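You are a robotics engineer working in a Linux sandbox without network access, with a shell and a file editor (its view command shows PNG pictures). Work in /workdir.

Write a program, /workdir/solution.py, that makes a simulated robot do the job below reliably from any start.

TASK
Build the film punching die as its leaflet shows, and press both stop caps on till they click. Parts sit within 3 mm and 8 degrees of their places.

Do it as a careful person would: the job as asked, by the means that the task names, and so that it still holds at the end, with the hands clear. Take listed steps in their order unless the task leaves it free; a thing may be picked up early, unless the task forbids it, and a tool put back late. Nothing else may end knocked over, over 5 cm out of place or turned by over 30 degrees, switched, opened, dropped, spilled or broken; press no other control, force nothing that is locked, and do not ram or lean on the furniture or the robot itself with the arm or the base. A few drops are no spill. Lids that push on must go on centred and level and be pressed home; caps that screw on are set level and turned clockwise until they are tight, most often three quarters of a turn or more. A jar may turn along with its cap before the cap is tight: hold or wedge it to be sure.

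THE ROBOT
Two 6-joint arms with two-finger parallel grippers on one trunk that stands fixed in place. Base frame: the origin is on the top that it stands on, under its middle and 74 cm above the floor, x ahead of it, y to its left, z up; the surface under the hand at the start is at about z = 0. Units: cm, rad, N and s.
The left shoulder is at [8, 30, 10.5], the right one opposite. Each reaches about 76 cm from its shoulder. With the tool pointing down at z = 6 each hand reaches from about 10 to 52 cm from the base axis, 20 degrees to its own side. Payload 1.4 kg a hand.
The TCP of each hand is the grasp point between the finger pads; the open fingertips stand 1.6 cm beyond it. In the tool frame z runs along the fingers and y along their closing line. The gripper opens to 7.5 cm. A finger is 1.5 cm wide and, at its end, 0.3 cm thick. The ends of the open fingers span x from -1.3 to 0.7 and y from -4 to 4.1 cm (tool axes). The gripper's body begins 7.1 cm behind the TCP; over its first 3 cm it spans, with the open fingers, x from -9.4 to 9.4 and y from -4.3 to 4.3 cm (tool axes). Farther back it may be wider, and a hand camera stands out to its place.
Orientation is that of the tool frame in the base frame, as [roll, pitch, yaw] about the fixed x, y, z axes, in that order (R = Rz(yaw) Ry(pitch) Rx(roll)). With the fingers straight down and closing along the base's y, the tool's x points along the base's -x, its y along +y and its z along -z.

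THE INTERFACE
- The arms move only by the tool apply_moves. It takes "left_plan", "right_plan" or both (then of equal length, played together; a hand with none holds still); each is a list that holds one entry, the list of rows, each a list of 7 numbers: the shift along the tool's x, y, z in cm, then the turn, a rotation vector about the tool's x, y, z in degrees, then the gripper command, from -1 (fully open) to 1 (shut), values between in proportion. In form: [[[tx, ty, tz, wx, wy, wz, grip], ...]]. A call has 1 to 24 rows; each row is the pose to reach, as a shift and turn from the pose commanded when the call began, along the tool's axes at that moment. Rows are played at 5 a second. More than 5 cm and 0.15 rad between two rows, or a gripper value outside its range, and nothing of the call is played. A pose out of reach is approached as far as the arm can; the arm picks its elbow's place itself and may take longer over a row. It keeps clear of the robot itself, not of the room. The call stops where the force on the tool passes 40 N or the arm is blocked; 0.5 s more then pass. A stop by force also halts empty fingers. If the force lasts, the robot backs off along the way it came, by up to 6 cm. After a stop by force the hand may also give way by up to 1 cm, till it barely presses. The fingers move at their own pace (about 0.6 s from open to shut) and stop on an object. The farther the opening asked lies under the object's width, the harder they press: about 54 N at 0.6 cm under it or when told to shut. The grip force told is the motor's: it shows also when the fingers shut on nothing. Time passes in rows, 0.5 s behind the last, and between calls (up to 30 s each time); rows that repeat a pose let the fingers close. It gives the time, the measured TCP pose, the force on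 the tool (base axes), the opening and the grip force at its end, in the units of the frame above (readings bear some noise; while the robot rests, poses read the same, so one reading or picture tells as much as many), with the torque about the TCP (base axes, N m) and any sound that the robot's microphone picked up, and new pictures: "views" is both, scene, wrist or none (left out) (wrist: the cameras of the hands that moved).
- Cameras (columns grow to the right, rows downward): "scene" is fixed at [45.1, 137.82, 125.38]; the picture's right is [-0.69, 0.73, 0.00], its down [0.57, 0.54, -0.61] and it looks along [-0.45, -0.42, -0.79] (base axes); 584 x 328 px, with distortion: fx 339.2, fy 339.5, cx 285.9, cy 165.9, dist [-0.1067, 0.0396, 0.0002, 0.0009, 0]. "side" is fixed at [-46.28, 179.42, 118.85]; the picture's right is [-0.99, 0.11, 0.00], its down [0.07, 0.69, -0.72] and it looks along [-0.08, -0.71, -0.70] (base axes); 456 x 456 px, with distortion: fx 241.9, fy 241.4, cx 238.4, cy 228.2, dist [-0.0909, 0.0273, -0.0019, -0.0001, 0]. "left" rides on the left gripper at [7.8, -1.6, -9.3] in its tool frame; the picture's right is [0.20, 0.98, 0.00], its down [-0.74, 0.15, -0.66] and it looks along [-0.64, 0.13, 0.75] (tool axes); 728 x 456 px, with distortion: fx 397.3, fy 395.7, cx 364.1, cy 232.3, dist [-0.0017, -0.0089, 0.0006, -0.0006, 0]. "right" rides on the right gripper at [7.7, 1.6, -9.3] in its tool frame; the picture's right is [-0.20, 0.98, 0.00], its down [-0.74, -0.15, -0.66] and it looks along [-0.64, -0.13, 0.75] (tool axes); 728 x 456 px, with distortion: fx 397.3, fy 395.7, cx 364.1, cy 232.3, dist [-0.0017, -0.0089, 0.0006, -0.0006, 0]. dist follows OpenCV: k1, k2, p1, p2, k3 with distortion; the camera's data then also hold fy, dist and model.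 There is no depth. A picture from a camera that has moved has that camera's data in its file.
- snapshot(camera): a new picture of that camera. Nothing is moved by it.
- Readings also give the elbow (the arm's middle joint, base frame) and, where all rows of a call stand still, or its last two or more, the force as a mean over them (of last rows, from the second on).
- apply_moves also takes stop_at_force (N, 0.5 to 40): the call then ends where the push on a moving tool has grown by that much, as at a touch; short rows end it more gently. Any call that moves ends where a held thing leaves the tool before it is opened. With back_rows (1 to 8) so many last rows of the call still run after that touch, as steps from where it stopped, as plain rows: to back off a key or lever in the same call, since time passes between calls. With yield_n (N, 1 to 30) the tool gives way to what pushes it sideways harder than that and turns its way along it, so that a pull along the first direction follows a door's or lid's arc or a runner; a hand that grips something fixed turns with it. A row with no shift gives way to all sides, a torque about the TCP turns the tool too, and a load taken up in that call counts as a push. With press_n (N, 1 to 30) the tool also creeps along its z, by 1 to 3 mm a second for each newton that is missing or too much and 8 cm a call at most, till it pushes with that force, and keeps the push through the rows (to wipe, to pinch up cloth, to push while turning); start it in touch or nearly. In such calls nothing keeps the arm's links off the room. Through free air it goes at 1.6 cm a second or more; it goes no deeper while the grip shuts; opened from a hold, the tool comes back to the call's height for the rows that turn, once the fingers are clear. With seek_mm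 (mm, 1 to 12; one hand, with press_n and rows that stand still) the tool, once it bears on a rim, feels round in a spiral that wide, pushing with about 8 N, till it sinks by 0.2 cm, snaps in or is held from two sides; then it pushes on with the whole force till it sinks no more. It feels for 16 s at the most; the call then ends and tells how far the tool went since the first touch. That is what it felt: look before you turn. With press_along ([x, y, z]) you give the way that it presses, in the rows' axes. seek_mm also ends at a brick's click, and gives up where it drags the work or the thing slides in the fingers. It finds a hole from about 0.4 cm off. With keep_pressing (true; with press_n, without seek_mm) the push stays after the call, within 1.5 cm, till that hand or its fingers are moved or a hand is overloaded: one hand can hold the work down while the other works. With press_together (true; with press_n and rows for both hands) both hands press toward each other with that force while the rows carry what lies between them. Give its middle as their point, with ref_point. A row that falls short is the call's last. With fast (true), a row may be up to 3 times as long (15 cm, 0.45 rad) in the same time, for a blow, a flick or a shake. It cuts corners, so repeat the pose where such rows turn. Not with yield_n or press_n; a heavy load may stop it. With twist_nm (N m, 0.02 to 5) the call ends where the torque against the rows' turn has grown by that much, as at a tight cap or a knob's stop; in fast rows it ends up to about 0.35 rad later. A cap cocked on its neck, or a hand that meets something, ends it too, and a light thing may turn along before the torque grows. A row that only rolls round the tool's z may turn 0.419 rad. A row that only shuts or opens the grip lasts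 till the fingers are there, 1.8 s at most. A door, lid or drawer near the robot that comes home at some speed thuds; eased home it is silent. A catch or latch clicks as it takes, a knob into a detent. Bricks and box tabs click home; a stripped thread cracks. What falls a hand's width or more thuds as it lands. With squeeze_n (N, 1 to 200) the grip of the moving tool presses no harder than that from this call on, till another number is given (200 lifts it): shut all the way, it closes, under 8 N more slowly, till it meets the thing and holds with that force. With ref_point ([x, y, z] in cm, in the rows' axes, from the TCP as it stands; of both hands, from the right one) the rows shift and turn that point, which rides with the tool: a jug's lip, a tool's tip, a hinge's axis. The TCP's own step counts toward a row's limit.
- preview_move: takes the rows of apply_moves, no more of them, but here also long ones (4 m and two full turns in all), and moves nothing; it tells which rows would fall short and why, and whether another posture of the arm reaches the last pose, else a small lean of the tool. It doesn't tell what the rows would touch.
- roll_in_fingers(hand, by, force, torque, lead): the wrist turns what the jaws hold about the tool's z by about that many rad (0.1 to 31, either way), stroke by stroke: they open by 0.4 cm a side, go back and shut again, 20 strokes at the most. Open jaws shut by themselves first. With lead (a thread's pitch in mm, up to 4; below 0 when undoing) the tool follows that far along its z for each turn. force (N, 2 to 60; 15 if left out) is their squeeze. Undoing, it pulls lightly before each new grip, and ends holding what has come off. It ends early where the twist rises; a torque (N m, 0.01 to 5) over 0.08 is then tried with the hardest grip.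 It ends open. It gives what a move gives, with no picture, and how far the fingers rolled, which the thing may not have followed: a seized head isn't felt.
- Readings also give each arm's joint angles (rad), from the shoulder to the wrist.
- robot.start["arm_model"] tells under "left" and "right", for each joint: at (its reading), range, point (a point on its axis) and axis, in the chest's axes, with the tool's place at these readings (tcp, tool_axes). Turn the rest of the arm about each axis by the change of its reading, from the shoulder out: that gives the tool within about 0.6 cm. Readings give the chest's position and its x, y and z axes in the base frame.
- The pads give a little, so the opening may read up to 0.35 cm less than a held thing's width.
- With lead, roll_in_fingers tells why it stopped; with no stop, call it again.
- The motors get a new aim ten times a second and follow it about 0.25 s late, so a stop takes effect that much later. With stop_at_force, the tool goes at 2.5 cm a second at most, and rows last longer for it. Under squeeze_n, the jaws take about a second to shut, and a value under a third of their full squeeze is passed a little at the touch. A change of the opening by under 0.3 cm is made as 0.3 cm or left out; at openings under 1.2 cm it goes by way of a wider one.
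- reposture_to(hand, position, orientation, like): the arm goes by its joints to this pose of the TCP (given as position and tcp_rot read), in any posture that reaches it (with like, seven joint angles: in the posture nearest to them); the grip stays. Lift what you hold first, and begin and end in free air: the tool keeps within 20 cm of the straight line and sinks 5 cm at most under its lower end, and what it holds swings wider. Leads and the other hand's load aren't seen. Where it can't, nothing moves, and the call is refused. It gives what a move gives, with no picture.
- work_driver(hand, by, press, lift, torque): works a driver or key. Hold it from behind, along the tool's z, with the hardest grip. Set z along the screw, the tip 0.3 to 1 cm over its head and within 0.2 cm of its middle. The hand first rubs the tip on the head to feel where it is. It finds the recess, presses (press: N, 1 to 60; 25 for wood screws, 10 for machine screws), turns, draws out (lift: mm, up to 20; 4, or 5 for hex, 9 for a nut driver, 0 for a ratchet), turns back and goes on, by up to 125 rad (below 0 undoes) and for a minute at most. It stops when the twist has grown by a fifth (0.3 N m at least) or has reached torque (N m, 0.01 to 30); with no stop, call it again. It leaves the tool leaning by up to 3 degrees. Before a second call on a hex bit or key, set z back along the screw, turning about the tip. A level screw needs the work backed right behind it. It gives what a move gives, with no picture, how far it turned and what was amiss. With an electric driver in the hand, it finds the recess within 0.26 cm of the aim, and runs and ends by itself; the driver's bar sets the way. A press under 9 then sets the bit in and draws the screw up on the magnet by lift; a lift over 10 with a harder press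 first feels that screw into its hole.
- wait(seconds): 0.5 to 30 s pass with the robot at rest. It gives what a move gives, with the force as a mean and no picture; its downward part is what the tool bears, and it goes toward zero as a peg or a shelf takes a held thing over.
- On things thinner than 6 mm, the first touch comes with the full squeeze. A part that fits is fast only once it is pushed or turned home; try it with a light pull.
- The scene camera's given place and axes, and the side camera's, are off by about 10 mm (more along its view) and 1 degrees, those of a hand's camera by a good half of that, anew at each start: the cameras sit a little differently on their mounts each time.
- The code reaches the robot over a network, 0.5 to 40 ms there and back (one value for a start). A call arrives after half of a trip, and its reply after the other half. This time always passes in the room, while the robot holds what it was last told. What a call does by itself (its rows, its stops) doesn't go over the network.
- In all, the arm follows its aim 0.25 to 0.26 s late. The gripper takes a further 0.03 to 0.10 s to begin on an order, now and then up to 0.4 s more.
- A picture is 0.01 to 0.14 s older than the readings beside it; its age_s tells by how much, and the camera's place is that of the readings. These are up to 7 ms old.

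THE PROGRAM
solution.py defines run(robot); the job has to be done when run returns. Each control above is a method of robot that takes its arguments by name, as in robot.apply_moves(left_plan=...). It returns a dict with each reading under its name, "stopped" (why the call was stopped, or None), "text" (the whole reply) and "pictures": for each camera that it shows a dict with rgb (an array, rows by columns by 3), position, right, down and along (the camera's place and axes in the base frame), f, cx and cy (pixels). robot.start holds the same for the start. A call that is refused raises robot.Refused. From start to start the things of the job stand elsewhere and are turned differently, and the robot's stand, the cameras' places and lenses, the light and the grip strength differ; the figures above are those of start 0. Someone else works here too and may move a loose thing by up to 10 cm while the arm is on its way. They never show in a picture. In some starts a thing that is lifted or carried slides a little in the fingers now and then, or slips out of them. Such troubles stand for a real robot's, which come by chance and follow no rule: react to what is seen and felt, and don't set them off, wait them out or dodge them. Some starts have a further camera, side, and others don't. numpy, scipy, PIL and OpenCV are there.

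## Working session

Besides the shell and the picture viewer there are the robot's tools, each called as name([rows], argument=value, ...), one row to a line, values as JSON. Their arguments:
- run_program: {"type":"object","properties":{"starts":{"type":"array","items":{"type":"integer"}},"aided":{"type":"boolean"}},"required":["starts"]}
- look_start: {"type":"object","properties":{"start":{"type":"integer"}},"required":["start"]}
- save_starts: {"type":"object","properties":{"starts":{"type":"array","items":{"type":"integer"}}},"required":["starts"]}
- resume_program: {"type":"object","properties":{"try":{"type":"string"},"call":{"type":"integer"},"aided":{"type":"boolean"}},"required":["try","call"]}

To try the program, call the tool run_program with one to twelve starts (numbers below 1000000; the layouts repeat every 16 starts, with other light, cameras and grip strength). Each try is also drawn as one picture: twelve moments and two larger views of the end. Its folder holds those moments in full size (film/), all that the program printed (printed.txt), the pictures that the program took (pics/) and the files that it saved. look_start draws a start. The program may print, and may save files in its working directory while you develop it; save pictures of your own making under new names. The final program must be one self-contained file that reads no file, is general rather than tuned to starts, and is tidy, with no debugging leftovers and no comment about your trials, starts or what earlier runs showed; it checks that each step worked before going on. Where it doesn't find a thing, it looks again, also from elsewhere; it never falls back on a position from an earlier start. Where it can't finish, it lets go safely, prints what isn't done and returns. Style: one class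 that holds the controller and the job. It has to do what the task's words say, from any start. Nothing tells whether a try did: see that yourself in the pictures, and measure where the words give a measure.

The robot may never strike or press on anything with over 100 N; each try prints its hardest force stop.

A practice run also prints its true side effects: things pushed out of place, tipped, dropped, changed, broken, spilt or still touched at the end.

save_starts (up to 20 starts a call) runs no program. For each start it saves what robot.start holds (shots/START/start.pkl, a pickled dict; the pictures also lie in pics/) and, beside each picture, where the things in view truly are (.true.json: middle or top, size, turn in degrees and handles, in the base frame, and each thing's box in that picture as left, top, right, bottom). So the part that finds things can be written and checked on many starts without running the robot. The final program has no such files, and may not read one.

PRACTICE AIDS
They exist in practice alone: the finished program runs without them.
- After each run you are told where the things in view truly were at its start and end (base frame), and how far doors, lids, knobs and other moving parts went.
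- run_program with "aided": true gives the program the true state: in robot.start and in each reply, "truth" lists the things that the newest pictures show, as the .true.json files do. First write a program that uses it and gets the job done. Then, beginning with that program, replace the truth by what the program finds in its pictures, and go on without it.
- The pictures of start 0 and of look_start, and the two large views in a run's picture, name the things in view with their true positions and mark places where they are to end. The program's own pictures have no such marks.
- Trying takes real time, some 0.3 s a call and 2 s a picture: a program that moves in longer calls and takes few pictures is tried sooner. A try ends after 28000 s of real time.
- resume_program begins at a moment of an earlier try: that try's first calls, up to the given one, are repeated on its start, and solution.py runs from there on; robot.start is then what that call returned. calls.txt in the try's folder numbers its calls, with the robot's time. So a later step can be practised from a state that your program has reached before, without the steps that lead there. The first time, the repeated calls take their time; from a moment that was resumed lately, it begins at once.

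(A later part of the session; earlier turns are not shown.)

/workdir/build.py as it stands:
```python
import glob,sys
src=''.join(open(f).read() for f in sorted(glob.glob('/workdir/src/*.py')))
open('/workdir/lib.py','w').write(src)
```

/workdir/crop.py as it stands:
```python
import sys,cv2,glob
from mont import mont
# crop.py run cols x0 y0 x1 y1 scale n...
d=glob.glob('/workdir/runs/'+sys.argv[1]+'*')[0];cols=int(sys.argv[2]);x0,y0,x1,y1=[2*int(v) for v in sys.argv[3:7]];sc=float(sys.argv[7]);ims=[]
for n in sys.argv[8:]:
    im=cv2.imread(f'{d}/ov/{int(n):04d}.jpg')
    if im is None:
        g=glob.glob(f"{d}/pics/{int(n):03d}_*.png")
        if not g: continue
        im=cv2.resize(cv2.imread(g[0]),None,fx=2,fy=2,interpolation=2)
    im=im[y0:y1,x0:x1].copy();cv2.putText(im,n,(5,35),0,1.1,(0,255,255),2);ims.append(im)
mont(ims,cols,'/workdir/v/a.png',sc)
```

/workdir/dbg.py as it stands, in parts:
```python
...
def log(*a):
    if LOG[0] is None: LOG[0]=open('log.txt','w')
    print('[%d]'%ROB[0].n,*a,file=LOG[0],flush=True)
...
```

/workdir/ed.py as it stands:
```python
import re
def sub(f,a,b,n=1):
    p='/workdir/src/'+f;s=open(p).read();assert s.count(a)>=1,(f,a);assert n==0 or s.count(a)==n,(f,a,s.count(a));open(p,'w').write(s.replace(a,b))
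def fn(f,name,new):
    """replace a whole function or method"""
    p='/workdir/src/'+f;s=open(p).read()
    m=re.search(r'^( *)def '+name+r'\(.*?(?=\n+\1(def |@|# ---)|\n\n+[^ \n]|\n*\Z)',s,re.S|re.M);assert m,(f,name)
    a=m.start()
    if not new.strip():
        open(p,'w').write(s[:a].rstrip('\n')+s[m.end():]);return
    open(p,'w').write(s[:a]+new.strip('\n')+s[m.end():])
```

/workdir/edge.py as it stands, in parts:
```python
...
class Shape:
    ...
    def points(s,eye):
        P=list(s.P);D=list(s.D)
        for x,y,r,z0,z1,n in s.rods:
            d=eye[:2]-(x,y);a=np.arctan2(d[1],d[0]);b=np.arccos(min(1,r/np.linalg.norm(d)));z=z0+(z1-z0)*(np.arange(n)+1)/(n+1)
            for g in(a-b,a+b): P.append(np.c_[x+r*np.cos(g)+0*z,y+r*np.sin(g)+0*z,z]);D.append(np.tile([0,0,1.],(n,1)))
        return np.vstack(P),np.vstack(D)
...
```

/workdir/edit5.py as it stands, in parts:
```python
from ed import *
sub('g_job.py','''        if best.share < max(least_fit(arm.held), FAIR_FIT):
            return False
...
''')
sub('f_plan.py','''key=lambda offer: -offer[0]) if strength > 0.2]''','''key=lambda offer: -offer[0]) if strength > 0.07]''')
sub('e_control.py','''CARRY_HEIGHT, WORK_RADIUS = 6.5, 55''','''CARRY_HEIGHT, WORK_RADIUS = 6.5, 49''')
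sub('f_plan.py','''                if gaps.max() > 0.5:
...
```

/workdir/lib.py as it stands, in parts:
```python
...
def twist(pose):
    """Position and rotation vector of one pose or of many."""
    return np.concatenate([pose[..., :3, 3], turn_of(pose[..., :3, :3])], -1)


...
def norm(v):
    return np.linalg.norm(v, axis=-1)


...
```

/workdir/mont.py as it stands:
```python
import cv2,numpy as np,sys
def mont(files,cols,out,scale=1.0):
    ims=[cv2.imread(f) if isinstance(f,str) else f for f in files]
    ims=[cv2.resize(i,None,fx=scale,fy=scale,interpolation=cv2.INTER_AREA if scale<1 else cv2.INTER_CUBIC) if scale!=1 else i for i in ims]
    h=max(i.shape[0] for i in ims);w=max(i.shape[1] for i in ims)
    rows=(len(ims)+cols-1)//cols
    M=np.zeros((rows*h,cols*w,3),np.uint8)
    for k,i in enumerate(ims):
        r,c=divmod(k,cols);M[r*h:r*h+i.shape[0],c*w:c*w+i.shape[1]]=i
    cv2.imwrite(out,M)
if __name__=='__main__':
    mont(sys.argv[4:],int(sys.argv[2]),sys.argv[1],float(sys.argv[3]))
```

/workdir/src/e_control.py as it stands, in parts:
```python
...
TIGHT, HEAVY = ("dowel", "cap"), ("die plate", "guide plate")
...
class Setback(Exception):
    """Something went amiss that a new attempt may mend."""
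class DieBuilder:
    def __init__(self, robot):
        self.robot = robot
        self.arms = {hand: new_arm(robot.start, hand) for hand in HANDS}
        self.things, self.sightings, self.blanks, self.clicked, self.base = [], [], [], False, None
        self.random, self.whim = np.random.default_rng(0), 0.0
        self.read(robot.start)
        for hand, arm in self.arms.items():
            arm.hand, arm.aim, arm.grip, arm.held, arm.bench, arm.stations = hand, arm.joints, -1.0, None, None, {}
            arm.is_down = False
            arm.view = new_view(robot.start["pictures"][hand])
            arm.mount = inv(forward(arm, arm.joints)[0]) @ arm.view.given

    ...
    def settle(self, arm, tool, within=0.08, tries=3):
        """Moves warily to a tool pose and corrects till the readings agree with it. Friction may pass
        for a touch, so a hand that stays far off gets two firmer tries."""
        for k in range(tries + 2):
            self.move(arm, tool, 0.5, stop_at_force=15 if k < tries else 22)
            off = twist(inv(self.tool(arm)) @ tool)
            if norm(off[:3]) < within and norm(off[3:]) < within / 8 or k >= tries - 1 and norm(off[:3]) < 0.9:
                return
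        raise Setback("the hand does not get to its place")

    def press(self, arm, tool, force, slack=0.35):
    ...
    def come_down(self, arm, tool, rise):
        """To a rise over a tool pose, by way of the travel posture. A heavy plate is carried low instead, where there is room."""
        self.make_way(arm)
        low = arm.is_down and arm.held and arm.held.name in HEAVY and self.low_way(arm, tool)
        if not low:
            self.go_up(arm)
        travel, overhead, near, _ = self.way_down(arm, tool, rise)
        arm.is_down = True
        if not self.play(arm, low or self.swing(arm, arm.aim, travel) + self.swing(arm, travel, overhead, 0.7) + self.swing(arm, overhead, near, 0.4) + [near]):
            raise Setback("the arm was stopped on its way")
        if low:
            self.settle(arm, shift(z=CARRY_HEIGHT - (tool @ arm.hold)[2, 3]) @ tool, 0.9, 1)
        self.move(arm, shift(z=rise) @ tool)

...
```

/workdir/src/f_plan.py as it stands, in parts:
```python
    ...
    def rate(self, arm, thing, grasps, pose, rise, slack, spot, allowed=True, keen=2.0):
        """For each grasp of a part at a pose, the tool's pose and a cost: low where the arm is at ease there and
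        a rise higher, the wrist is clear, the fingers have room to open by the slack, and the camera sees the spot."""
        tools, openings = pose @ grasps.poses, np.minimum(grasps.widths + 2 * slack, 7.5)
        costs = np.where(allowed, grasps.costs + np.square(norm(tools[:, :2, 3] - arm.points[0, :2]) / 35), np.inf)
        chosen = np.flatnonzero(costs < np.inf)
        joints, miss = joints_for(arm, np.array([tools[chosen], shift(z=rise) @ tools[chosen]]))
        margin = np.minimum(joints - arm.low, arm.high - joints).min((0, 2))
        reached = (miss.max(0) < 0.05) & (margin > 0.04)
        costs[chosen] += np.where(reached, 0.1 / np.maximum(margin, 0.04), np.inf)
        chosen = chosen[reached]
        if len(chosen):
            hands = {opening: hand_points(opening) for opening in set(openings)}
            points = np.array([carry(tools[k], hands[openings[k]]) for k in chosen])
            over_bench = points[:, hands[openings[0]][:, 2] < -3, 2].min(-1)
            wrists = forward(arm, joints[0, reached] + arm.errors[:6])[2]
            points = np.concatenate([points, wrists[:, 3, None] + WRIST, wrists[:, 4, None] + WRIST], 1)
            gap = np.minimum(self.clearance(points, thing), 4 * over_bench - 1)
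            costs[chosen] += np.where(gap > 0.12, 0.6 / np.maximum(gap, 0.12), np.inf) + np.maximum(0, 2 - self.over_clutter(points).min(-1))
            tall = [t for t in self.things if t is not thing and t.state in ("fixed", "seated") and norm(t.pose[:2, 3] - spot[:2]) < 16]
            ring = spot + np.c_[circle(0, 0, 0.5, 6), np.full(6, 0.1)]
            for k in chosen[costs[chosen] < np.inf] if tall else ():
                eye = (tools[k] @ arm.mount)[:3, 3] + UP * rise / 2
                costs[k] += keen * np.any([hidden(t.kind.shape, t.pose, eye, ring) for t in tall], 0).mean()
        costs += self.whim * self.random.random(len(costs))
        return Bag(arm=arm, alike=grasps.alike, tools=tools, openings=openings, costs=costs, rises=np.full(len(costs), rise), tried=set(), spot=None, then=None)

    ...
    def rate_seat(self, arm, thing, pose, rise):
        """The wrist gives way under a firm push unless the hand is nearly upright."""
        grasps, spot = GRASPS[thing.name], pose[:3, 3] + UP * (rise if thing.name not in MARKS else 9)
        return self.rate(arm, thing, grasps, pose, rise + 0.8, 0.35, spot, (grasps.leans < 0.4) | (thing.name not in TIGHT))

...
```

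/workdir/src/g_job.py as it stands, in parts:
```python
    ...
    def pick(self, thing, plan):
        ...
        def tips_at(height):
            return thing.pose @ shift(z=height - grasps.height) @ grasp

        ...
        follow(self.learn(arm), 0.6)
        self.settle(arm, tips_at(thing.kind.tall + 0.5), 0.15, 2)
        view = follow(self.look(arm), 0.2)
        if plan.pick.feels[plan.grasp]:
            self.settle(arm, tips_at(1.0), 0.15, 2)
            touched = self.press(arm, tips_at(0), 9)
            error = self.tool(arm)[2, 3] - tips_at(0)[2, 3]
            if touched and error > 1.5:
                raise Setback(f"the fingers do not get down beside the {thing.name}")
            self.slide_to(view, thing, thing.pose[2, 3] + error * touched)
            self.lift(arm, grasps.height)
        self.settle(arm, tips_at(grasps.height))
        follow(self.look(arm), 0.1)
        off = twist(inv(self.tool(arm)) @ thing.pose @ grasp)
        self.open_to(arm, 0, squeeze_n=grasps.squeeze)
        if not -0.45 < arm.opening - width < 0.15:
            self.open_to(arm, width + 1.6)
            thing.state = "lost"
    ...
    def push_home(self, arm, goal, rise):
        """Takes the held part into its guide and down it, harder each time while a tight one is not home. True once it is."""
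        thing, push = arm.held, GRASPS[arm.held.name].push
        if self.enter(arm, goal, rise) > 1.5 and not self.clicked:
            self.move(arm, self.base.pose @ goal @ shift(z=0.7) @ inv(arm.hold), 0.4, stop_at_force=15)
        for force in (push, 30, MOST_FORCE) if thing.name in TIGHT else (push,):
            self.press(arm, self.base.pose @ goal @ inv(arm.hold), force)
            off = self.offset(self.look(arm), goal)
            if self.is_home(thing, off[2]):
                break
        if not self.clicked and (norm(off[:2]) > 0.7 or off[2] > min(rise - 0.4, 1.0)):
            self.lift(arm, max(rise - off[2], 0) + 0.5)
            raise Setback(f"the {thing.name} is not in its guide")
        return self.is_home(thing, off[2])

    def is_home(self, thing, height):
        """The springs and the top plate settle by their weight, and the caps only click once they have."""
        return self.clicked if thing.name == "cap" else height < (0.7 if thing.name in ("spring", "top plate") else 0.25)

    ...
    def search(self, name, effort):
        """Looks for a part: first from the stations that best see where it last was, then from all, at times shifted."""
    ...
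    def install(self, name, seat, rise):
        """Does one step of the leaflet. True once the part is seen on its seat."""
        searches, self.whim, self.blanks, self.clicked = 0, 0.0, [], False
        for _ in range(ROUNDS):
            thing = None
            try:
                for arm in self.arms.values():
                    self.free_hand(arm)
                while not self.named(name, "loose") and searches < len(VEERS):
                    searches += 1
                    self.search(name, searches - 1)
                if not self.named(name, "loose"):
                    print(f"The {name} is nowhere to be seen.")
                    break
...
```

```bash
cd /workdir; tail -14 runs/055_start344/log.txt | cut -c1-330; python3 crop.py 055_start344 2 0 0 728 456 0.42 1145 1148 2>/dev/null; ls runs/055_start344/ov | tail -4; ls runs/055_start344/pics | tail -4
```

```text
[1123]    fit guide plate (-0.07 0.07 0.11|-0.0 0.0 5.2) 0.07/176
[1123] SETBACK the guide plate is not where it was seen
[1125] SEARCH guide plate 0
[1137] THINGS [('guide plate', 'loose', [6.7, 7.2])]
[1142] PLAN guide plate [6.7  7.18] left cost 6.2 pitch 0.00 grasp 24 24 STAGE [28.   23.22] guide plate
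[1144]    >> left hand out of reach, approached as far as the arm can: row 1 (row 1: the arm would meet the robot's body; short by 0.4 cm and 0.0 rad)
[1145]    fit guide plate (-0.17 0.19 0.26|0.5 0.6 -0.2) 0.99/150
[1146]    >> left hand out of reach, approached as far as the arm can: row 1 (row 1: the arm would meet the robot's body; short by 0.3 cm and 0.0 rad)
[1147]    >> left hand out of reach, approached as far as the arm can: row 1 (row 1: the arm would meet the robot's body; short by 0.5 cm and 0.0 rad)
[1148]    >> left hand out of reach, approached as far as the arm can: row 1 (row 1: the arm would meet the robot's body; short by 0.5 cm and 0.0 rad)
[1149]    >> left hand out of reach, approached as far as the arm can: row 1 (row 1: the arm would meet the robot's body; short by 0.5 cm and 0.0 rad)
[1149] SETTLE off (-0.18 -0.47 3.22|0.9 -0.8 -0.2) at [6.97 7.44 6.78] joints [1.48 0.01 2.05 1.05 1.52 0.32] aim [1.48 0.01 2.05 1.05 1.52 0.32] want [1.48 0.05 2.15 0.9  1.51 0.33] miss 0.00
[1149] SETBACK the hand does not get to its place
[1149] END t=1406 real 1806
1111.jpg
1114.jpg
1123.jpg
1145.jpg
994_left.json
994_left.png
996_left.json
996_left.png
```

```bash
cd /workdir; cat > edit6.py <<'EOF'
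from ed import *
sub('e_control.py','''        raise Setback("the hand does not get to its place")
''','''        arm.balks.append(tool)
        raise Setback("the hand does not get to its place")
''')
sub('e_control.py','''            raise Setback("the arm was stopped on its way")
''','''            arm.balks.append(tool)
            raise Setback("the arm was stopped on its way")
''')
sub('e_control.py','''            arm.is_down = False
            arm.view''','''            arm.is_down, arm.balks = False, []
            arm.view''')
sub('g_job.py','''                raise Setback(f"the fingers do not get down beside the {thing.name}")
''','''                arm.balks.append(tips_at(0))
                raise Setback(f"the fingers do not get down beside the {thing.name}")
''')
sub('g_job.py','''        searches, self.whim, self.blanks, self.clicked = 0, 0.0, [], False
''','''        searches, self.whim, self.blanks, self.clicked = 0, 0.0, [], False
        for arm in self.arms.values():
            arm.balks = []
''')
sub('f_plan.py','''        costs = np.where(allowed, grasps.costs + np.square(norm(tools[:, :2, 3] - arm.points[0, :2]) / 35), np.inf)
''','''        balks = sum((norm((tools - balk)[:, :2, 3]) < 1.5) & (norm(twist(inv(balk) @ tools)[:, 3:]) < 0.3) for balk in arm.balks)
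        costs = np.where(allowed & (balks < 2), grasps.costs + 4 * balks + np.square(norm(tools[:, :2, 3] - arm.points[0, :2]) / 35), np.inf)
''')
sub('f_plan.py','''        """For each grasp of a part at a pose, the tool's pose and a cost: low where the arm is at ease there and
        a rise higher, the wrist is clear, the fingers have room to open by the slack, and the camera sees the spot."""''',
'''        """For each grasp of a part at a pose, the tool's pose and a cost: low where the arm is at ease there and a rise higher
        and has not balked before, the wrist is clear, the fingers have room to open by the slack, and the camera sees the spot."""''')
sub('f_plan.py','''(grasps.leans < 0.4) | (thing.name not in TIGHT))''','''(np.abs(grasps.pitches + 0.1) < 0.3) | (thing.name not in TIGHT))''')
sub('g_job.py','''            if self.is_home(thing, off[2]):
                break
        if not self.clicked and (norm''','''            if self.is_home(thing, off[2]) or norm(off[:2]) > 0.45:
                break
        if not self.clicked and (norm''')
sub('g_job.py','''        """Takes the held part into its guide and down it, harder each time while a tight one is not home. True once it is."""''',
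'''        """Takes the held part into its guide and down it, harder each time while a tight one is not home and the wrist
        does not give way. True once it is home."""''')
EOF
python3 edit6.py; python3 build.py; cp stub.py solution.py; cat stub.py
# how large were the offsets after pushes of tight parts in natural runs?
python3 - <<'EOF'
import glob,re,numpy as np
v=[]
for f in glob.glob('runs/0[34]*/log.txt')+glob.glob('runs/05[013]*/log.txt'):
    ent=False;pend=False
    for l in open(f):
        if ' PLAN ' in l and 'none' not in l: name=re.search(r'PLAN (.*?) \[',l)[1];p=re.search(r'pitch (\S+)',l)[1];ent=False
        if 'ENTERED' in l: ent=True
        if 'HEIGHT' in l or 'SETBACK' in l: ent=False
        if ent and ' offset ' in l and name in('dowel','cap'):
            o=np.array(re.search(r'offset \[(.*?)\]',l)[1].split(),float);v.append((np.hypot(*o[:2]),o[2],name,p,f.split('/')[1]))
a=np.array([x[0] for x in v]);print(len(a),np.percentile(a,[50,90,99]));print([x for x in sorted(v)[::-1] if x[1]>.25][:10])
EOF
```

```text
import sys; sys.path.insert(0,'/workdir')
from dbg import *
def run(robot):
    go(robot,most=7)
360 [0.05830952 0.11432049 0.27150545]
[(np.float64(0.3944616584663204), np.float64(0.33), 'dowel', '0.00', '033_start229'), (np.float64(0.38078865529319544), np.float64(0.28), 'dowel', '0.00', '033_start229'), (np.float64(0.16552945357246848), np.float64(0.28), 'dowel', '0.00', '046_start291'), (np.float64(0.161245154965971), np.float64(0.29), 'dowel', '0.00', '046_start291'), (np.float64(0.15652475842498528), np.float64(0.28), 'dowel', '0.00', '046_start291')]
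```

run_program(starts=[345,346,347,348,349,350,351,352,353,354,355,356], aided=true)

```text
start 345: the program ran to its end; ended at 989 s after 648 calls; force stops 0; side effects: none; picture: runs/056_start345/film.png
truly, at the start (base frame, cm): black die plate middle [34.0, 23.4, 0.5], turned -74.0 degrees; brass guide plate middle [18.0, 19.4, 0.4], turned 128.0 degrees; red top plate middle [41.8, 2.8, 0.6], turned -72.0 degrees; window punch middle [38.5, -12.8, 1.7], turned -53.0 degrees; yellow die spring middle [15.6, 5.8, 1.9], turned -165.0 degrees; yellow die spring middle [17.5, -18.1, 1.9], turned 105.0 degrees; black stop cap middle [37.1, -20.7, 0.9], turned -35.0 degrees; cracked screen middle [25.5, -39.5, 1.6], turned -87.0 degrees; red plug middle [34.0, 46.3, 0.6], turned 180.0 degrees; blue plug middle [29.9, 44.3, 0.6], turned -180.0 degrees; black plug middle [25.8, 45.5, 0.6], turned 180.0 degrees; yellow plug middle [21.7, 43.5, 0.6], turned 180.0 degrees; silver thumb nut middle [28.0, -53.4, 4.9], turned -90.0 degrees; green plug middle [17.6, 44.8, 0.6], turned 180.0 degrees; punching die leaflet middle [59.2, -3.8, 13.3], turned -91.0 degrees; black front bezel middle [28.0, -59.0, 3.8], turned -90.0 degrees
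truly, at the end (base frame, cm): black die plate middle [27.5, 0.5, 2.7], turned -90.0 degrees; brass guide plate middle [27.5, 0.5, 3.6], turned -90.0 degrees; red top plate middle [27.5, 0.5, 6.6], turned 90.0 degrees; window punch middle [26.8, -1.5, 4.2], turned 90.0 degrees; yellow die spring middle [27.5, 8.4, 4.1], turned -119.0 degrees; black stop cap middle [27.5, 8.3, 8.2], turned -176.0 degrees; black stop cap middle [27.5, -7.3, 8.2], turned -22.0 degrees; cracked screen middle [25.5, -39.5, 1.6], turned -87.0 degrees; blue plug middle [29.9, 44.3, 0.6], turned -180.0 degrees; yellow plug middle [21.7, 43.5, 0.6], turned 180.0 degrees; black plug middle [25.8, 45.5, 0.6], turned 180.0 degrees; red plug middle [34.0, 46.3, 0.6], turned 180.0 degrees; green plug middle [17.6, 44.8, 0.6], turned 180.0 degrees; silver thumb nut middle [28.0, -53.4, 4.9], turned -90.0 degrees; black front bezel middle [28.0, -59.0, 3.8], turned -90.0 degrees; clear cover window middle [28.0, -59.0, 3.2], turned -90.0 degrees
Trying again: the guide plate is not where it was seen.
The die is built and both caps have clicked.

start 346: the program ran to its end; ended at 841 s after 596 calls; force stops 0; side effects: none; picture: runs/056_start346/film.png
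truly, at the start (base frame, cm): black die plate middle [36.0, 55.6, 0.5], turned -132.0 degrees; brass guide plate middle [9.2, 49.2, 0.4], turned 42.0 degrees; red top plate middle [40.2, 36.7, 0.6], turned 110.0 degrees; window punch middle [17.6, 16.2, 1.7], turned 128.0 degrees; square punch middle [51.1, 7.0, 1.7], turned -64.0 degrees; yellow die spring middle [41.1, 18.5, 1.9], turned 98.0 degrees; black stop cap middle [38.1, 23.7, 0.9], turned -128.0 degrees; black front bezel middle [28.0, -29.0, 3.8], turned -90.0 degrees; silver thumb nut middle [28.0, -34.6, 4.9], turned -90.0 degrees; silver thumb nut middle [28.0, -23.4, 4.9], turned -90.0 degrees; new screen middle [28.0, -29.0, 2.6], turned -90.0 degrees; panel back case middle [28.0, -29.0, 2.9], turned -90.0 degrees; display leaflet middle [58.9, -29.0, 13.3], turned -90.0 degrees; punching die leaflet middle [61.0, 32.5, 13.3], turned -92.0 degrees; scrap tray middle [31.5, -49.0, 1.1], turned -90.0 degrees; cracked screen middle [25.5, -9.5, 1.6], turned -87.0 degrees
truly, at the end (base frame, cm): black die plate middle [27.5, 30.5, 2.7], turned -90.0 degrees; brass guide plate middle [27.5, 30.5, 3.6], turned -90.0 degrees; red top plate middle [27.5, 30.5, 6.6], turned 90.0 degrees; black stop cap middle [27.5, 22.7, 8.2], turned 165.0 degrees; silver thumb nut middle [28.0, -34.6, 4.9], turned -90.0 degrees; silver thumb nut middle [28.0, -23.4, 4.9], turned -90.0 degrees; black front bezel middle [28.0, -29.0, 3.8], turned -90.0 degrees; new screen middle [28.0, -29.0, 2.6], turned -90.0 degrees; panel back case middle [28.0, -29.0, 2.9], turned -90.0 degrees; cracked screen middle [25.5, -9.5, 1.6], turned -87.0 degrees; scrap tray middle [31.5, -49.0, 1.1], turned -90.0 degrees; display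 leaflet middle [58.9, -29.0, 13.3], turned -90.0 degrees; punching die leaflet middle [61.0, 32.5, 13.3], turned -92.0 degrees
The die is built and both caps have clicked.

start 347: the program ran to its end; ended at 847 s after 637 calls; force stops 0; side effects: none; picture: runs/056_start347/film.png
truly, at the start (base frame, cm): black die plate middle [41.7, 30.2, 0.5], turned -116.0 degrees; brass guide plate middle [13.8, 7.7, 0.4], turned -4.0 degrees; red top plate middle [29.2, 39.7, 0.6], turned 93.0 degrees; window punch middle [33.1, 25.2, 1.7], turned -44.0 degrees; yellow die spring middle [15.8, 18.4, 1.9], turned 55.0 degrees; yellow die spring middle [18.8, -2.4, 1.9], turned -11.0 degrees; black stop cap middle [45.2, 15.0, 0.9], turned 93.0 degrees; cracked screen middle [25.5, -29.5, 1.6], turned -87.0 degrees; silver thumb nut middle [28.0, -43.4, 4.9], turned -90.0 degrees; black front bezel middle [28.0, -49.0, 3.8], turned -90.0 degrees; clear cover window middle [28.0, -49.0, 3.2], turned -90.0 degrees; new screen middle [28.0, -49.0, 2.6], turned -90.0 degrees; panel back case middle [28.0, -49.0, 2.9], turned -90.0 degrees; display leaflet middle [58.9, -49.0, 13.3], turned -90.0 degrees; punching die leaflet middle [61.1, 10.7, 13.3], turned -88.0 degrees; scrap tray middle [31.5, -69.0, 1.1], turned -90.0 degrees
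truly, at the end (base frame, cm): black die plate middle [27.5, 10.5, 2.7], turned -90.0 degrees; brass guide plate middle [27.5, 10.5, 3.6], turned -90.0 degrees; red top plate middle [27.5, 10.5, 6.6], turned 90.0 degrees; window punch middle [26.8, 8.5, 4.2], turned -90.0 degrees; black stop cap middle [27.5, 18.3, 8.2], turned 32.0 degrees; cracked screen middle [25.5, -29.5, 1.6], turned -87.0 degrees; silver thumb nut middle [28.0, -43.4, 4.9], turned -90.0 degrees; black front bezel middle [28.0, -49.0, 3.8], turned -90.0 degrees; clear cover window middle [28.0, -49.0, 3.2], turned -90.0 degrees; new screen middle [28.0, -49.0, 2.6], turned -90.0 degrees; panel back case middle [28.0, -49.0, 2.9], turned -90.0 degrees; silver thumb nut middle [28.0, -54.6, 4.9], turned -90.0 degrees; blue plug middle [29.9, 54.3, 0.6], turned -180.0 degrees; red plug middle [34.0, 56.3, 0.6], turned 180.0 degrees; display leaflet middle [58.9, -49.0, 13.3], turned -90.0 degrees; punching die leaflet middle [61.1, 10.7, 13.3], turned -88.0 degrees
The die is built and both caps have clicked.

start 348: the program ran to its end; ended at 1933 s after 1580 calls; force stops 0; side effects: pd cap1 is still touched; picture: runs/056_start348/film.png
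truly, at the start (base frame, cm): black die plate middle [9.7, 47.1, 0.5], turned 48.0 degrees; brass guide plate middle [26.7, 53.2, 0.4], turned 174.0 degrees; red top plate middle [36.3, 21.0, 0.6], turned -90.0 degrees; window punch middle [52.6, 5.1, 1.7], turned 48.0 degrees; square punch middle [15.1, 14.8, 1.7], turned -51.0 degrees; yellow die spring middle [45.6, 11.6, 1.9], turned -87.0 degrees; yellow die spring middle [8.5, 10.3, 1.9], turned 99.0 degrees; black stop cap middle [36.9, 43.6, 0.9], turned -56.0 degrees; black stop cap middle [36.0, 33.3, 0.9], turned 103.0 degrees; black front bezel middle [28.0, -29.0, 3.8], turned -90.0 degrees; new screen middle [28.0, -29.0, 2.6], turned -90.0 degrees; display leaflet middle [58.9, -29.0, 13.3], turned -90.0 degrees; punching die leaflet middle [60.4, 40.1, 13.3], turned -92.0 degrees; scrap tray middle [31.5, -49.0, 1.1], turned -90.0 degrees; cracked screen middle [25.5, -9.5, 1.6], turned -87.0 degrees
truly, at the end (base frame, cm): black die plate middle [27.5, 30.5, 2.7], turned -90.0 degrees; brass guide plate middle [27.5, 30.5, 3.6], turned -90.0 degrees; red top plate middle [27.5, 30.5, 6.6], turned 90.0 degrees; window punch middle [26.8, 28.5, 4.2], turned 90.0 degrees; square punch middle [27.3, 31.8, 4.2], turned -91.0 degrees; yellow die spring middle [27.5, 22.7, 4.1], turned -8.0 degrees; yellow die spring middle [27.5, 38.2, 4.1], turned -84.0 degrees; black stop cap middle [27.5, 38.3, 8.2], turned -147.0 degrees; black stop cap middle [27.4, 22.5, 10.0], turned -133.0 degrees; black front bezel middle [28.0, -29.0, 3.8], turned -90.0 degrees; new screen middle [28.0, -29.0, 2.6], turned -90.0 degrees; cracked screen middle [25.5, -9.5, 1.6], turned -87.0 degrees; scrap tray middle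 [31.5, -49.0, 1.1], turned -90.0 degrees; display leaflet middle [58.9, -29.0, 13.3], turned -90.0 degrees; punching die leaflet middle [60.4, 40.1, 13.3], turned -92.0 degrees
Trying again: the spring is not where it was seen.
Trying again: the cap has shifted in the fingers.
Trying again: the cap has shifted in the fingers.
Trying again: the cap does not go in.
Trying again: the cap does not go in.
Trying again: the cap does not go in.
aborted

start 349: the program ran to its end; ended at 904 s after 628 calls; force stops 0; side effects: none; picture: runs/056_start349/film.png
truly, at the start (base frame, cm): black die plate middle [40.8, 20.7, 0.5], turned 128.0 degrees; brass guide plate middle [20.4, 31.9, 0.4], turned 172.0 degrees; red top plate middle [41.4, -11.6, 0.6], turned 97.0 degrees; window punch middle [32.9, -21.1, 1.7], turned 61.0 degrees; yellow die spring middle [44.9, 2.4, 1.9], turned 91.0 degrees; yellow die spring middle [36.6, 6.3, 1.9], turned -160.0 degrees; cracked screen middle [25.5, -29.5, 1.6], turned -87.0 degrees; silver thumb nut middle [28.0, -43.4, 4.9], turned -90.0 degrees; black front bezel middle [28.0, -49.0, 3.8], turned -90.0 degrees; new screen middle [28.0, -49.0, 2.6], turned -90.0 degrees; panel back case middle [28.0, -49.0, 2.9], turned -90.0 degrees; display leaflet middle [58.9, -49.0, 13.3], turned -90.0 degrees; punching die leaflet middle [58.8, 9.5, 13.3], turned -87.0 degrees; silver thumb nut middle [28.0, -54.6, 4.9], turned -90.0 degrees; scrap tray middle [31.5, -69.0, 1.1], turned -90.0 degrees
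truly, at the end (base frame, cm): black die plate middle [27.5, 10.5, 2.7], turned -90.0 degrees; brass guide plate middle [27.5, 10.5, 3.6], turned -90.0 degrees; red top plate middle [27.5, 10.5, 6.6], turned 90.0 degrees; window punch middle [26.7, 8.5, 4.2], turned 90.0 degrees; black stop cap middle [27.5, 18.3, 8.2], turned -100.0 degrees; cracked screen middle [25.5, -29.5, 1.6], turned -87.0 degrees; silver thumb nut middle [28.0, -43.4, 4.9], turned -90.0 degrees; black front bezel middle [28.0, -49.0, 3.8], turned -90.0 degrees; clear cover window middle [28.0, -49.0, 3.2], turned -90.0 degrees; new screen middle [28.0, -49.0, 2.6], turned -90.0 degrees; panel back case middle [28.0, -49.0, 2.9], turned -90.0 degrees; silver thumb nut middle [28.0, -54.6, 4.9], turned -90.0 degrees; blue plug middle [29.9, 54.3, 0.6], turned -180.0 degrees; red plug middle [34.0, 56.3, 0.6], turned 180.0 degrees; display leaflet middle [58.9, -49.0, 13.3], turned -90.0 degrees; punching die leaflet middle [58.8, 9.5, 13.3], turned -87.0 degrees
The die is built and both caps have clicked.

start 350: the program ran to its end; ended at 914 s after 622 calls; force stops 0; side effects: none; picture: runs/056_start350/film.png
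truly, at the start (base frame, cm): black die plate middle [40.1, 15.8, 0.5], turned 85.0 degrees; brass guide plate middle [12.3, 11.3, 0.4], turned 82.0 degrees; red top plate middle [23.7, 23.4, 0.6], turned 83.0 degrees; window punch middle [43.3, -8.5, 1.7], turned -115.0 degrees; yellow die spring middle [13.1, 0.9, 1.9], turned -25.0 degrees; yellow die spring middle [19.5, -11.2, 1.9], turned 160.0 degrees; black stop cap middle [44.0, -17.2, 0.9], turned 133.0 degrees; cracked screen middle [25.5, -39.5, 1.6], turned -87.0 degrees; blue plug middle [29.9, 44.3, 0.6], turned -180.0 degrees; red plug middle [34.0, 46.3, 0.6], turned 180.0 degrees; silver thumb nut middle [28.0, -53.4, 4.9], turned -90.0 degrees; black front bezel middle [28.0, -59.0, 3.8], turned -90.0 degrees; new screen middle [28.0, -59.0, 2.6], turned -90.0 degrees; panel back case middle [28.0, -59.0, 2.9], turned -90.0 degrees; punching die leaflet middle [61.1, -1.9, 13.3], turned -95.0 degrees; display leaflet middle [58.9, -59.0, 13.3], turned -90.0 degrees
truly, at the end (base frame, cm): black die plate middle [27.5, 0.4, 2.7], turned -90.0 degrees; brass guide plate middle [27.5, 0.5, 3.6], turned -90.0 degrees; red top plate middle [27.5, 0.5, 6.6], turned 90.0 degrees; window punch middle [26.8, -1.5, 4.2], turned -90.0 degrees; black stop cap middle [27.5, -7.3, 8.2], turned 147.0 degrees; cracked screen middle [25.5, -39.5, 1.6], turned -87.0 degrees; blue plug middle [29.9, 44.3, 0.6], turned -180.0 degrees; silver thumb nut middle [28.0, -53.4, 4.9], turned -90.0 degrees; black front bezel middle [28.0, -59.0, 3.8], turned -90.0 degrees; clear cover window middle [28.0, -59.0, 3.2], turned -90.0 degrees; new screen middle [28.0, -59.0, 2.6], turned -90.0 degrees; panel back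 case middle [28.0, -59.0, 2.9], turned -90.0 degrees; silver thumb nut middle [28.0, -64.6, 4.9], turned -90.0 degrees
The die is built and both caps have clicked.

start 351: the program ran to its end; ended at 884 s after 621 calls; force stops 0; side effects: none; picture: runs/056_start351/film.png
truly, at the start (base frame, cm): black die plate middle [8.8, 14.6, 0.5], turned -2.0 degrees; brass guide plate middle [28.1, 31.2, 0.4], turned -45.0 degrees; red top plate middle [39.0, 11.5, 0.6], turned -89.0 degrees; window punch middle [44.8, -9.9, 1.7], turned 39.0 degrees; yellow die spring middle [45.0, 12.1, 1.9], turned 90.0 degrees; yellow die spring middle [13.9, 6.0, 1.9], turned 44.0 degrees; black stop cap middle [39.7, -4.7, 0.9], turned -168.0 degrees; black stop cap middle [45.2, 0.5, 0.9], turned -24.0 degrees; cracked screen middle [25.5, -29.5, 1.6], turned -87.0 degrees; silver thumb nut middle [28.0, -43.4, 4.9], turned -90.0 degrees; black front bezel middle [28.0, -49.0, 3.8], turned -90.0 degrees; clear cover window middle [28.0, -49.0, 3.2], turned -90.0 degrees; new screen middle [28.0, -49.0, 2.6], turned -90.0 degrees; panel back case middle [28.0, -49.0, 2.9], turned -90.0 degrees; display leaflet middle [58.9, -49.0, 13.3], turned -90.0 degrees; silver thumb nut middle [28.0, -54.6, 4.9], turned -90.0 degrees
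truly, at the end (base frame, cm): black die plate middle [27.5, 10.5, 2.7], turned -90.0 degrees; brass guide plate middle [27.5, 10.5, 3.6], turned -90.0 degrees; red top plate middle [27.5, 10.5, 6.6], turned -90.0 degrees; window punch middle [26.8, 8.6, 4.2], turned -90.0 degrees; yellow die spring middle [27.5, 2.8, 4.1], turned 81.0 degrees; yellow die spring middle [27.5, 18.4, 4.1], turned -50.0 degrees; black stop cap middle [27.5, 2.7, 8.2], turned -153.0 degrees; black stop cap middle [27.5, 18.3, 8.2], turned -159.0 degrees; cracked screen middle [25.5, -29.5, 1.6], turned -87.0 degrees; silver thumb nut middle [28.0, -43.4, 4.9], turned -90.0 degrees; black front bezel middle [28.0, -49.0, 3.8], turned -90.0 degrees; clear cover window middle [28.0, -49.0, 3.2], turned -90.0 degrees; new screen middle [28.0, -49.0, 2.6], turned -90.0 degrees; panel back case middle [28.0, -49.0, 2.9], turned -90.0 degrees; silver thumb nut middle [28.0, -54.6, 4.9], turned -90.0 degrees; display leaflet middle [58.9, -49.0, 13.3], turned -90.0 degrees
Trying again: the hand does not get to its place.
Trying again: the square punch has shifted in the fingers.
The die is built and both caps have clicked.

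start 352: the program ran to its end; ended at 770 s after 647 calls; force stops 0; side effects: none; picture: runs/056_start352/film.png
truly, at the start (base frame, cm): black die plate middle [34.2, 64.0, 0.5], turned 168.0 degrees; brass guide plate middle [10.4, 52.2, 0.4], turned 57.0 degrees; red top plate middle [40.8, 29.3, 0.6], turned 58.0 degrees; window punch middle [40.3, 52.3, 1.7], turned 51.0 degrees; yellow die spring middle [13.7, 26.8, 1.9], turned -72.0 degrees; yellow die spring middle [18.9, 9.0, 1.9], turned 141.0 degrees; black stop cap middle [48.5, 12.4, 0.9], turned 107.0 degrees; scrap tray middle [31.5, -39.0, 1.1], turned -90.0 degrees; black front bezel middle [28.0, -19.0, 3.8], turned -90.0 degrees; new screen middle [28.0, -19.0, 2.6], turned -90.0 degrees; display leaflet middle [58.9, -19.0, 13.3], turned -90.0 degrees; punching die leaflet middle [61.6, 36.2, 13.3], turned -88.0 degrees; cracked screen middle [25.5, 0.5, 1.6], turned -87.0 degrees
truly, at the end (base frame, cm): black die plate middle [27.5, 40.5, 2.7], turned -90.0 degrees; brass guide plate middle [27.5, 40.5, 3.6], turned -90.0 degrees; red top plate middle [27.5, 40.5, 6.6], turned 90.0 degrees; window punch middle [26.8, 38.6, 4.2], turned -90.0 degrees; yellow die spring middle [27.5, 32.6, 4.1], turned -10.0 degrees; black stop cap middle [27.5, 32.7, 8.2], turned 62.0 degrees; black stop cap middle [27.5, 48.3, 8.2], turned -36.0 degrees; black front bezel middle [28.0, -19.0, 3.8], turned -90.0 degrees; scrap tray middle [31.5, -39.0, 1.1], turned -90.0 degrees; display leaflet middle [58.9, -19.0, 13.3], turned -90.0 degrees; punching die leaflet middle [61.6, 36.2, 13.3], turned -88.0 degrees
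The die is built and both caps have clicked.

start 353: the program ran to its end; ended at 866 s after 583 calls; force stops 0; side effects: none; picture: runs/056_start353/film.png
truly, at the start (base frame, cm): black die plate middle [35.2, 36.0, 0.5], turned 3.0 degrees; brass guide plate middle [12.7, 6.4, 0.4], turned -174.0 degrees; red top plate middle [41.1, 12.6, 0.6], turned 70.0 degrees; window punch middle [25.7, 27.8, 1.7], turned 27.0 degrees; square punch middle [16.4, -5.9, 1.7], turned 11.0 degrees; yellow die spring middle [36.4, -3.6, 1.9], turned 118.0 degrees; yellow die spring middle [36.2, -14.5, 1.9], turned 96.0 degrees; black stop cap middle [41.9, -2.4, 0.9], turned -146.0 degrees; black stop cap middle [14.8, -13.5, 0.9], turned -162.0 degrees; cracked screen middle [25.5, -29.5, 1.6], turned -87.0 degrees; silver thumb nut middle [28.0, -43.4, 4.9], turned -90.0 degrees; black front bezel middle [28.0, -49.0, 3.8], turned -90.0 degrees; clear cover window middle [28.0, -49.0, 3.2], turned -90.0 degrees; new screen middle [28.0, -49.0, 2.6], turned -90.0 degrees; panel back case middle [28.0, -49.0, 2.9], turned -90.0 degrees; display leaflet middle [58.9, -49.0, 13.3], turned -90.0 degrees
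truly, at the end (base frame, cm): black die plate middle [27.5, 10.5, 2.7], turned -90.0 degrees; brass guide plate middle [27.5, 10.5, 3.6], turned -90.0 degrees; red top plate middle [27.5, 10.5, 6.6], turned -90.0 degrees; window punch middle [26.7, 8.5, 4.2], turned -90.0 degrees; square punch middle [27.3, 11.8, 4.2], turned 90.0 degrees; yellow die spring middle [27.5, 18.4, 4.1], turned 179.0 degrees; yellow die spring middle [27.5, 2.7, 4.1], turned 84.0 degrees; black stop cap middle [27.5, 18.3, 8.2], turned 21.0 degrees; black stop cap middle [27.5, 2.7, 8.2], turned 79.0 degrees; cracked screen middle [25.5, -29.5, 1.6], turned -87.0 degrees; silver thumb nut middle [28.0, -43.4, 4.9], turned -90.0 degrees; black front bezel middle [28.0, -49.0, 3.8], turned -90.0 degrees; clear cover window middle [28.0, -49.0, 3.2], turned -90.0 degrees; new screen middle [28.0, -49.0, 2.6], turned -90.0 degrees; panel back case middle [28.0, -49.0, 2.9], turned -90.0 degrees; silver thumb nut middle [28.0, -54.6, 4.9], turned -90.0 degrees
Trying again: the die plate is not where it was seen.
The die is built and both caps have clicked.

start 354: the program crashed; ended at 51 s after 28 calls; force stops 0; side effects: none; picture: runs/056_start354/film.png
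truly, at the start (base frame, cm): black die plate middle [36.4, 55.6, 0.5], turned 81.0 degrees; brass guide plate middle [15.8, 46.7, 0.4], turned 17.0 degrees; red top plate middle [38.5, 33.1, 0.6], turned -88.0 degrees; window punch middle [38.3, 19.4, 1.7], turned -102.0 degrees; yellow die spring middle [48.3, 23.4, 1.9], turned -82.0 degrees; black stop cap middle [42.9, 20.6, 0.9], turned -64.0 degrees; black front bezel middle [28.0, -29.0, 3.8], turned -90.0 degrees; display leaflet middle [58.9, -29.0, 13.3], turned -90.0 degrees; punching die leaflet middle [62.2, 37.5, 13.3], turned -90.0 degrees; scrap tray middle [31.5, -49.0, 1.1], turned -90.0 degrees; cracked screen middle [25.5, -9.5, 1.6], turned -87.0 degrees
truly, at the end (base frame, cm): black die plate middle [36.4, 55.6, 0.5], turned 81.0 degrees; brass guide plate middle [15.8, 46.7, 0.4], turned 17.0 degrees; red top plate middle [38.5, 33.1, 0.6], turned -88.0 degrees; window punch middle [38.3, 19.4, 1.7], turned -102.0 degrees; square punch middle [14.9, 28.3, 1.7], turned -124.0 degrees; yellow die spring middle [48.3, 23.4, 1.9], turned -82.0 degrees; silver thumb nut middle [28.0, -34.6, 4.9], turned -90.0 degrees; black front bezel middle [28.0, -29.0, 3.8], turned -90.0 degrees; clear cover window middle [28.0, -29.0, 3.2], turned -90.0 degrees; new screen middle [28.0, -29.0, 2.6], turned -90.0 degrees; scrap tray middle [31.5, -49.0, 1.1], turned -90.0 degrees; silver thumb nut middle [28.0, -23.4, 4.9], turned -90.0 degrees; panel back case middle [28.0, -29.0, 2.9], turned -90.0 degrees; display leaflet middle [58.9, -29.0, 13.3], turned -90.0 degrees; punching die leaflet middle [62.2, 37.5, 13.3], turned -90.0 degrees; cracked screen middle [25.5, -9.5, 1.6], turned -87.0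 degrees
Traceback (most recent call last):
  File "solution.py", line 4, in run
    go(robot,most=7)
    ~~^^^^^^^^^^^^^^
  File "/workdir/dbg.py", line 167, in go
    try: _go2(*a,**k)
         ~~~~^^^^^^^^
  File "/workdir/dbg.py", line 142, in go
    try: _go(*a,**k)
         ~~~^^^^^^^^
  File "/workdir/dbg.py", line 116, in go
    try: B.build()
         ~~~~~~~^^
  File "/workdir/lib.py", line 1930, in build
    self.take_stock()
    ~~~~~~~~~~~~~~~^^
  File "/workdir/lib.py", line 1841, in take_stock
    self.find_parts(views)
    ~~~~~~~~~~~~~~~^^^^^^^
  File "/workdir/dbg.py", line 74, in w
    try: r=g(s,*a,**k)
           ~^^^^^^^^^^
  File "/workdir/dbg.py", line 37, in w
    try: return g(s,*a,**k)
                ~^^^^^^^^^^
  File "/workdir/lib.py", line 1194, in find_parts
    self.spot_marks(views, [name for name in wanted if name in MARKS] + upturned)
    ~~~~~~~~~~~~~~~^^^^^^^^^^^^^^^^^^^^^^^^^^^^^^^^^^^^^^^^^^^^^^^^^^^^^^^^^^^^^^
  File "/workdir/lib.py", line 1092, in spot_marks
    spotted = [(self.spot_mark(view, name), view, name) for view, name in product(views, names)]
                ~~~~~~~~~~~~~~^^^^^^^^^^^^
  File "/workdir/lib.py", line 1077, in spot_mark
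    fits = [found for found in fits if found.share > GOOD_FIT + 0.03 and found.count > 90 and (not self.base or self.is_borne(kind, found.pose))]
                                                                                                                ~~~~~~~~~~~~~^^^^^^^^^^^^^^^^^^
  File "/workdir/lib.py", line 1085, in is_borne
    on_bench = abs(carry(pose, kind.shape.corners)[:, 2].min()) < 1.5 and self.over_clutter(foot) > (-5 if pose[2, 2] > 0.99 else 0)
                                                                          ~~~~~~~~~~~~~~~~~^^^^^^
  File "/workdir/lib.py", line 1254, in over_clutter
    cells = np.clip(np.rint((points[..., :2] - self.clutter.low) / self.clutter.cell).astype(int), 0, np.array(self.clutter.size) - 1)
                                               ^^^^^^^^^^^^
AttributeError: 'DieBuilder' object has no attribute 'clutter'

start 355: the program ran to its end; ended at 942 s after 640 calls; force stops 0; side effects: none; picture: runs/056_start355/film.png
truly, at the start (base frame, cm): black die plate middle [13.2, 2.3, 0.5], turned 140.0 degrees; brass guide plate middle [34.0, 29.7, 0.4], turned 168.0 degrees; red top plate middle [38.5, 11.0, 0.6], turned -90.0 degrees; window punch middle [15.1, 24.4, 1.7], turned -78.0 degrees; square punch middle [41.9, -5.3, 1.7], turned 127.0 degrees; yellow die spring middle [46.5, -1.5, 1.9], turned 104.0 degrees; yellow die spring middle [19.6, -16.4, 1.9], turned -93.0 degrees; black stop cap middle [47.7, 15.7, 0.9], turned -6.0 degrees; black stop cap middle [17.2, -9.8, 0.9], turned 20.0 degrees; cracked screen middle [25.5, -29.5, 1.6], turned -87.0 degrees; silver thumb nut middle [28.0, -43.4, 4.9], turned -90.0 degrees; black front bezel middle [28.0, -49.0,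 3.8], turned -90.0 degrees; clear cover window middle [28.0, -49.0, 3.2], turned -90.0 degrees; new screen middle [28.0, -49.0, 2.6], turned -90.0 degrees; panel back case middle [28.0, -49.0, 2.9], turned -90.0 degrees; punching die leaflet middle [62.3, 17.1, 13.3], turned -90.0 degrees
truly, at the end (base frame, cm): black die plate middle [27.5, 10.6, 2.7], turned -90.0 degrees; brass guide plate middle [27.5, 10.6, 3.6], turned -90.0 degrees; red top plate middle [27.5, 10.5, 6.6], turned -90.0 degrees; window punch middle [26.8, 8.6, 4.2], turned -90.0 degrees; square punch middle [27.3, 11.9, 4.2], turned 90.0 degrees; yellow die spring middle [27.5, 18.2, 4.1], turned 112.0 degrees; yellow die spring middle [27.4, 2.7, 4.1], turned 52.0 degrees; black stop cap middle [27.5, 18.3, 8.2], turned -65.0 degrees; black stop cap middle [27.5, 2.7, 8.2], turned -174.0 degrees; cracked screen middle [25.5, -29.5, 1.6], turned -87.0 degrees; silver thumb nut middle [28.0, -43.4, 4.9], turned -90.0 degrees; black front bezel middle [28.0, -49.0, 3.8], turned -90.0 degrees; clear cover window middle [28.0, -49.0, 3.2], turned -90.0 degrees; new screen middle [28.0, -49.0, 2.6], turned -90.0 degrees; panel back case middle [28.0, -49.0, 2.9], turned -90.0 degrees; silver thumb nut middle [28.0, -54.6, 4.9], turned -90.0 degrees
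The die is built and both caps have clicked.

start 356: the program ran to its end; ended at 962 s after 695 calls; force stops 0; side effects: none; picture: runs/056_start356/film.png
truly, at the start (base frame, cm): black die plate middle [37.5, 20.1, 0.5], turned -155.0 degrees; brass guide plate middle [10.2, 5.5, 0.4], turned 75.0 degrees; red top plate middle [38.0, -0.1, 0.6], turned -87.0 degrees; window punch middle [44.0, -20.5, 1.7], turned 136.0 degrees; yellow die spring middle [45.6, 12.1, 1.9], turned 103.0 degrees; yellow die spring middle [44.6, -2.8, 1.9], turned -173.0 degrees; black stop cap middle [39.8, -14.5, 0.9], turned -137.0 degrees; black stop cap middle [11.2, -16.3, 0.9], turned -41.0 degrees; cracked screen middle [25.5, -39.5, 1.6], turned -87.0 degrees; red plug middle [34.0, 46.3, 0.6], turned 180.0 degrees; blue plug middle [29.9, 44.3, 0.6], turned -180.0 degrees; black plug middle [25.8, 45.5, 0.6], turned 180.0 degrees; yellow plug middle [21.7, 43.5, 0.6], turned 180.0 degrees; silver thumb nut middle [28.0, -53.4, 4.9], turned -90.0 degrees; green plug middle [17.6, 44.8, 0.6], turned 180.0 degrees; punching die leaflet middle [58.3, 6.6, 13.3], turned -90.0 degrees
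truly, at the end (base frame, cm): black die plate middle [27.5, 0.5, 2.7], turned -90.0 degrees; brass guide plate middle [27.5, 0.5, 3.6], turned -90.0 degrees; red top plate middle [27.5, 0.5, 6.6], turned -90.0 degrees; window punch middle [26.8, -1.5, 4.2], turned -90.0 degrees; yellow die spring middle [27.5, 8.4, 4.1], turned 134.0 degrees; yellow die spring middle [27.5, -7.3, 4.1], turned -36.0 degrees; black stop cap middle [27.5, 8.3, 8.2], turned 120.0 degrees; black stop cap middle [27.5, -7.3, 8.2], turned -142.0 degrees; cracked screen middle [25.5, -39.5, 1.6], turned -87.0 degrees; yellow plug middle [21.7, 43.5, 0.6], turned 180.0 degrees; blue plug middle [29.9, 44.3, 0.6], turned -180.0 degrees; black plug middle [25.8, 45.5, 0.6], turned 180.0 degrees; green plug middle [17.6, 44.8, 0.6], turned 180.0 degrees; red plug middle [34.0, 46.3, 0.6], turned 180.0 degrees; silver thumb nut middle [28.0, -53.4, 4.9], turned -90.0 degrees; black front bezel middle [28.0, -59.0, 3.8], turned -90.0 degrees
The die is built and both caps have clicked.
```

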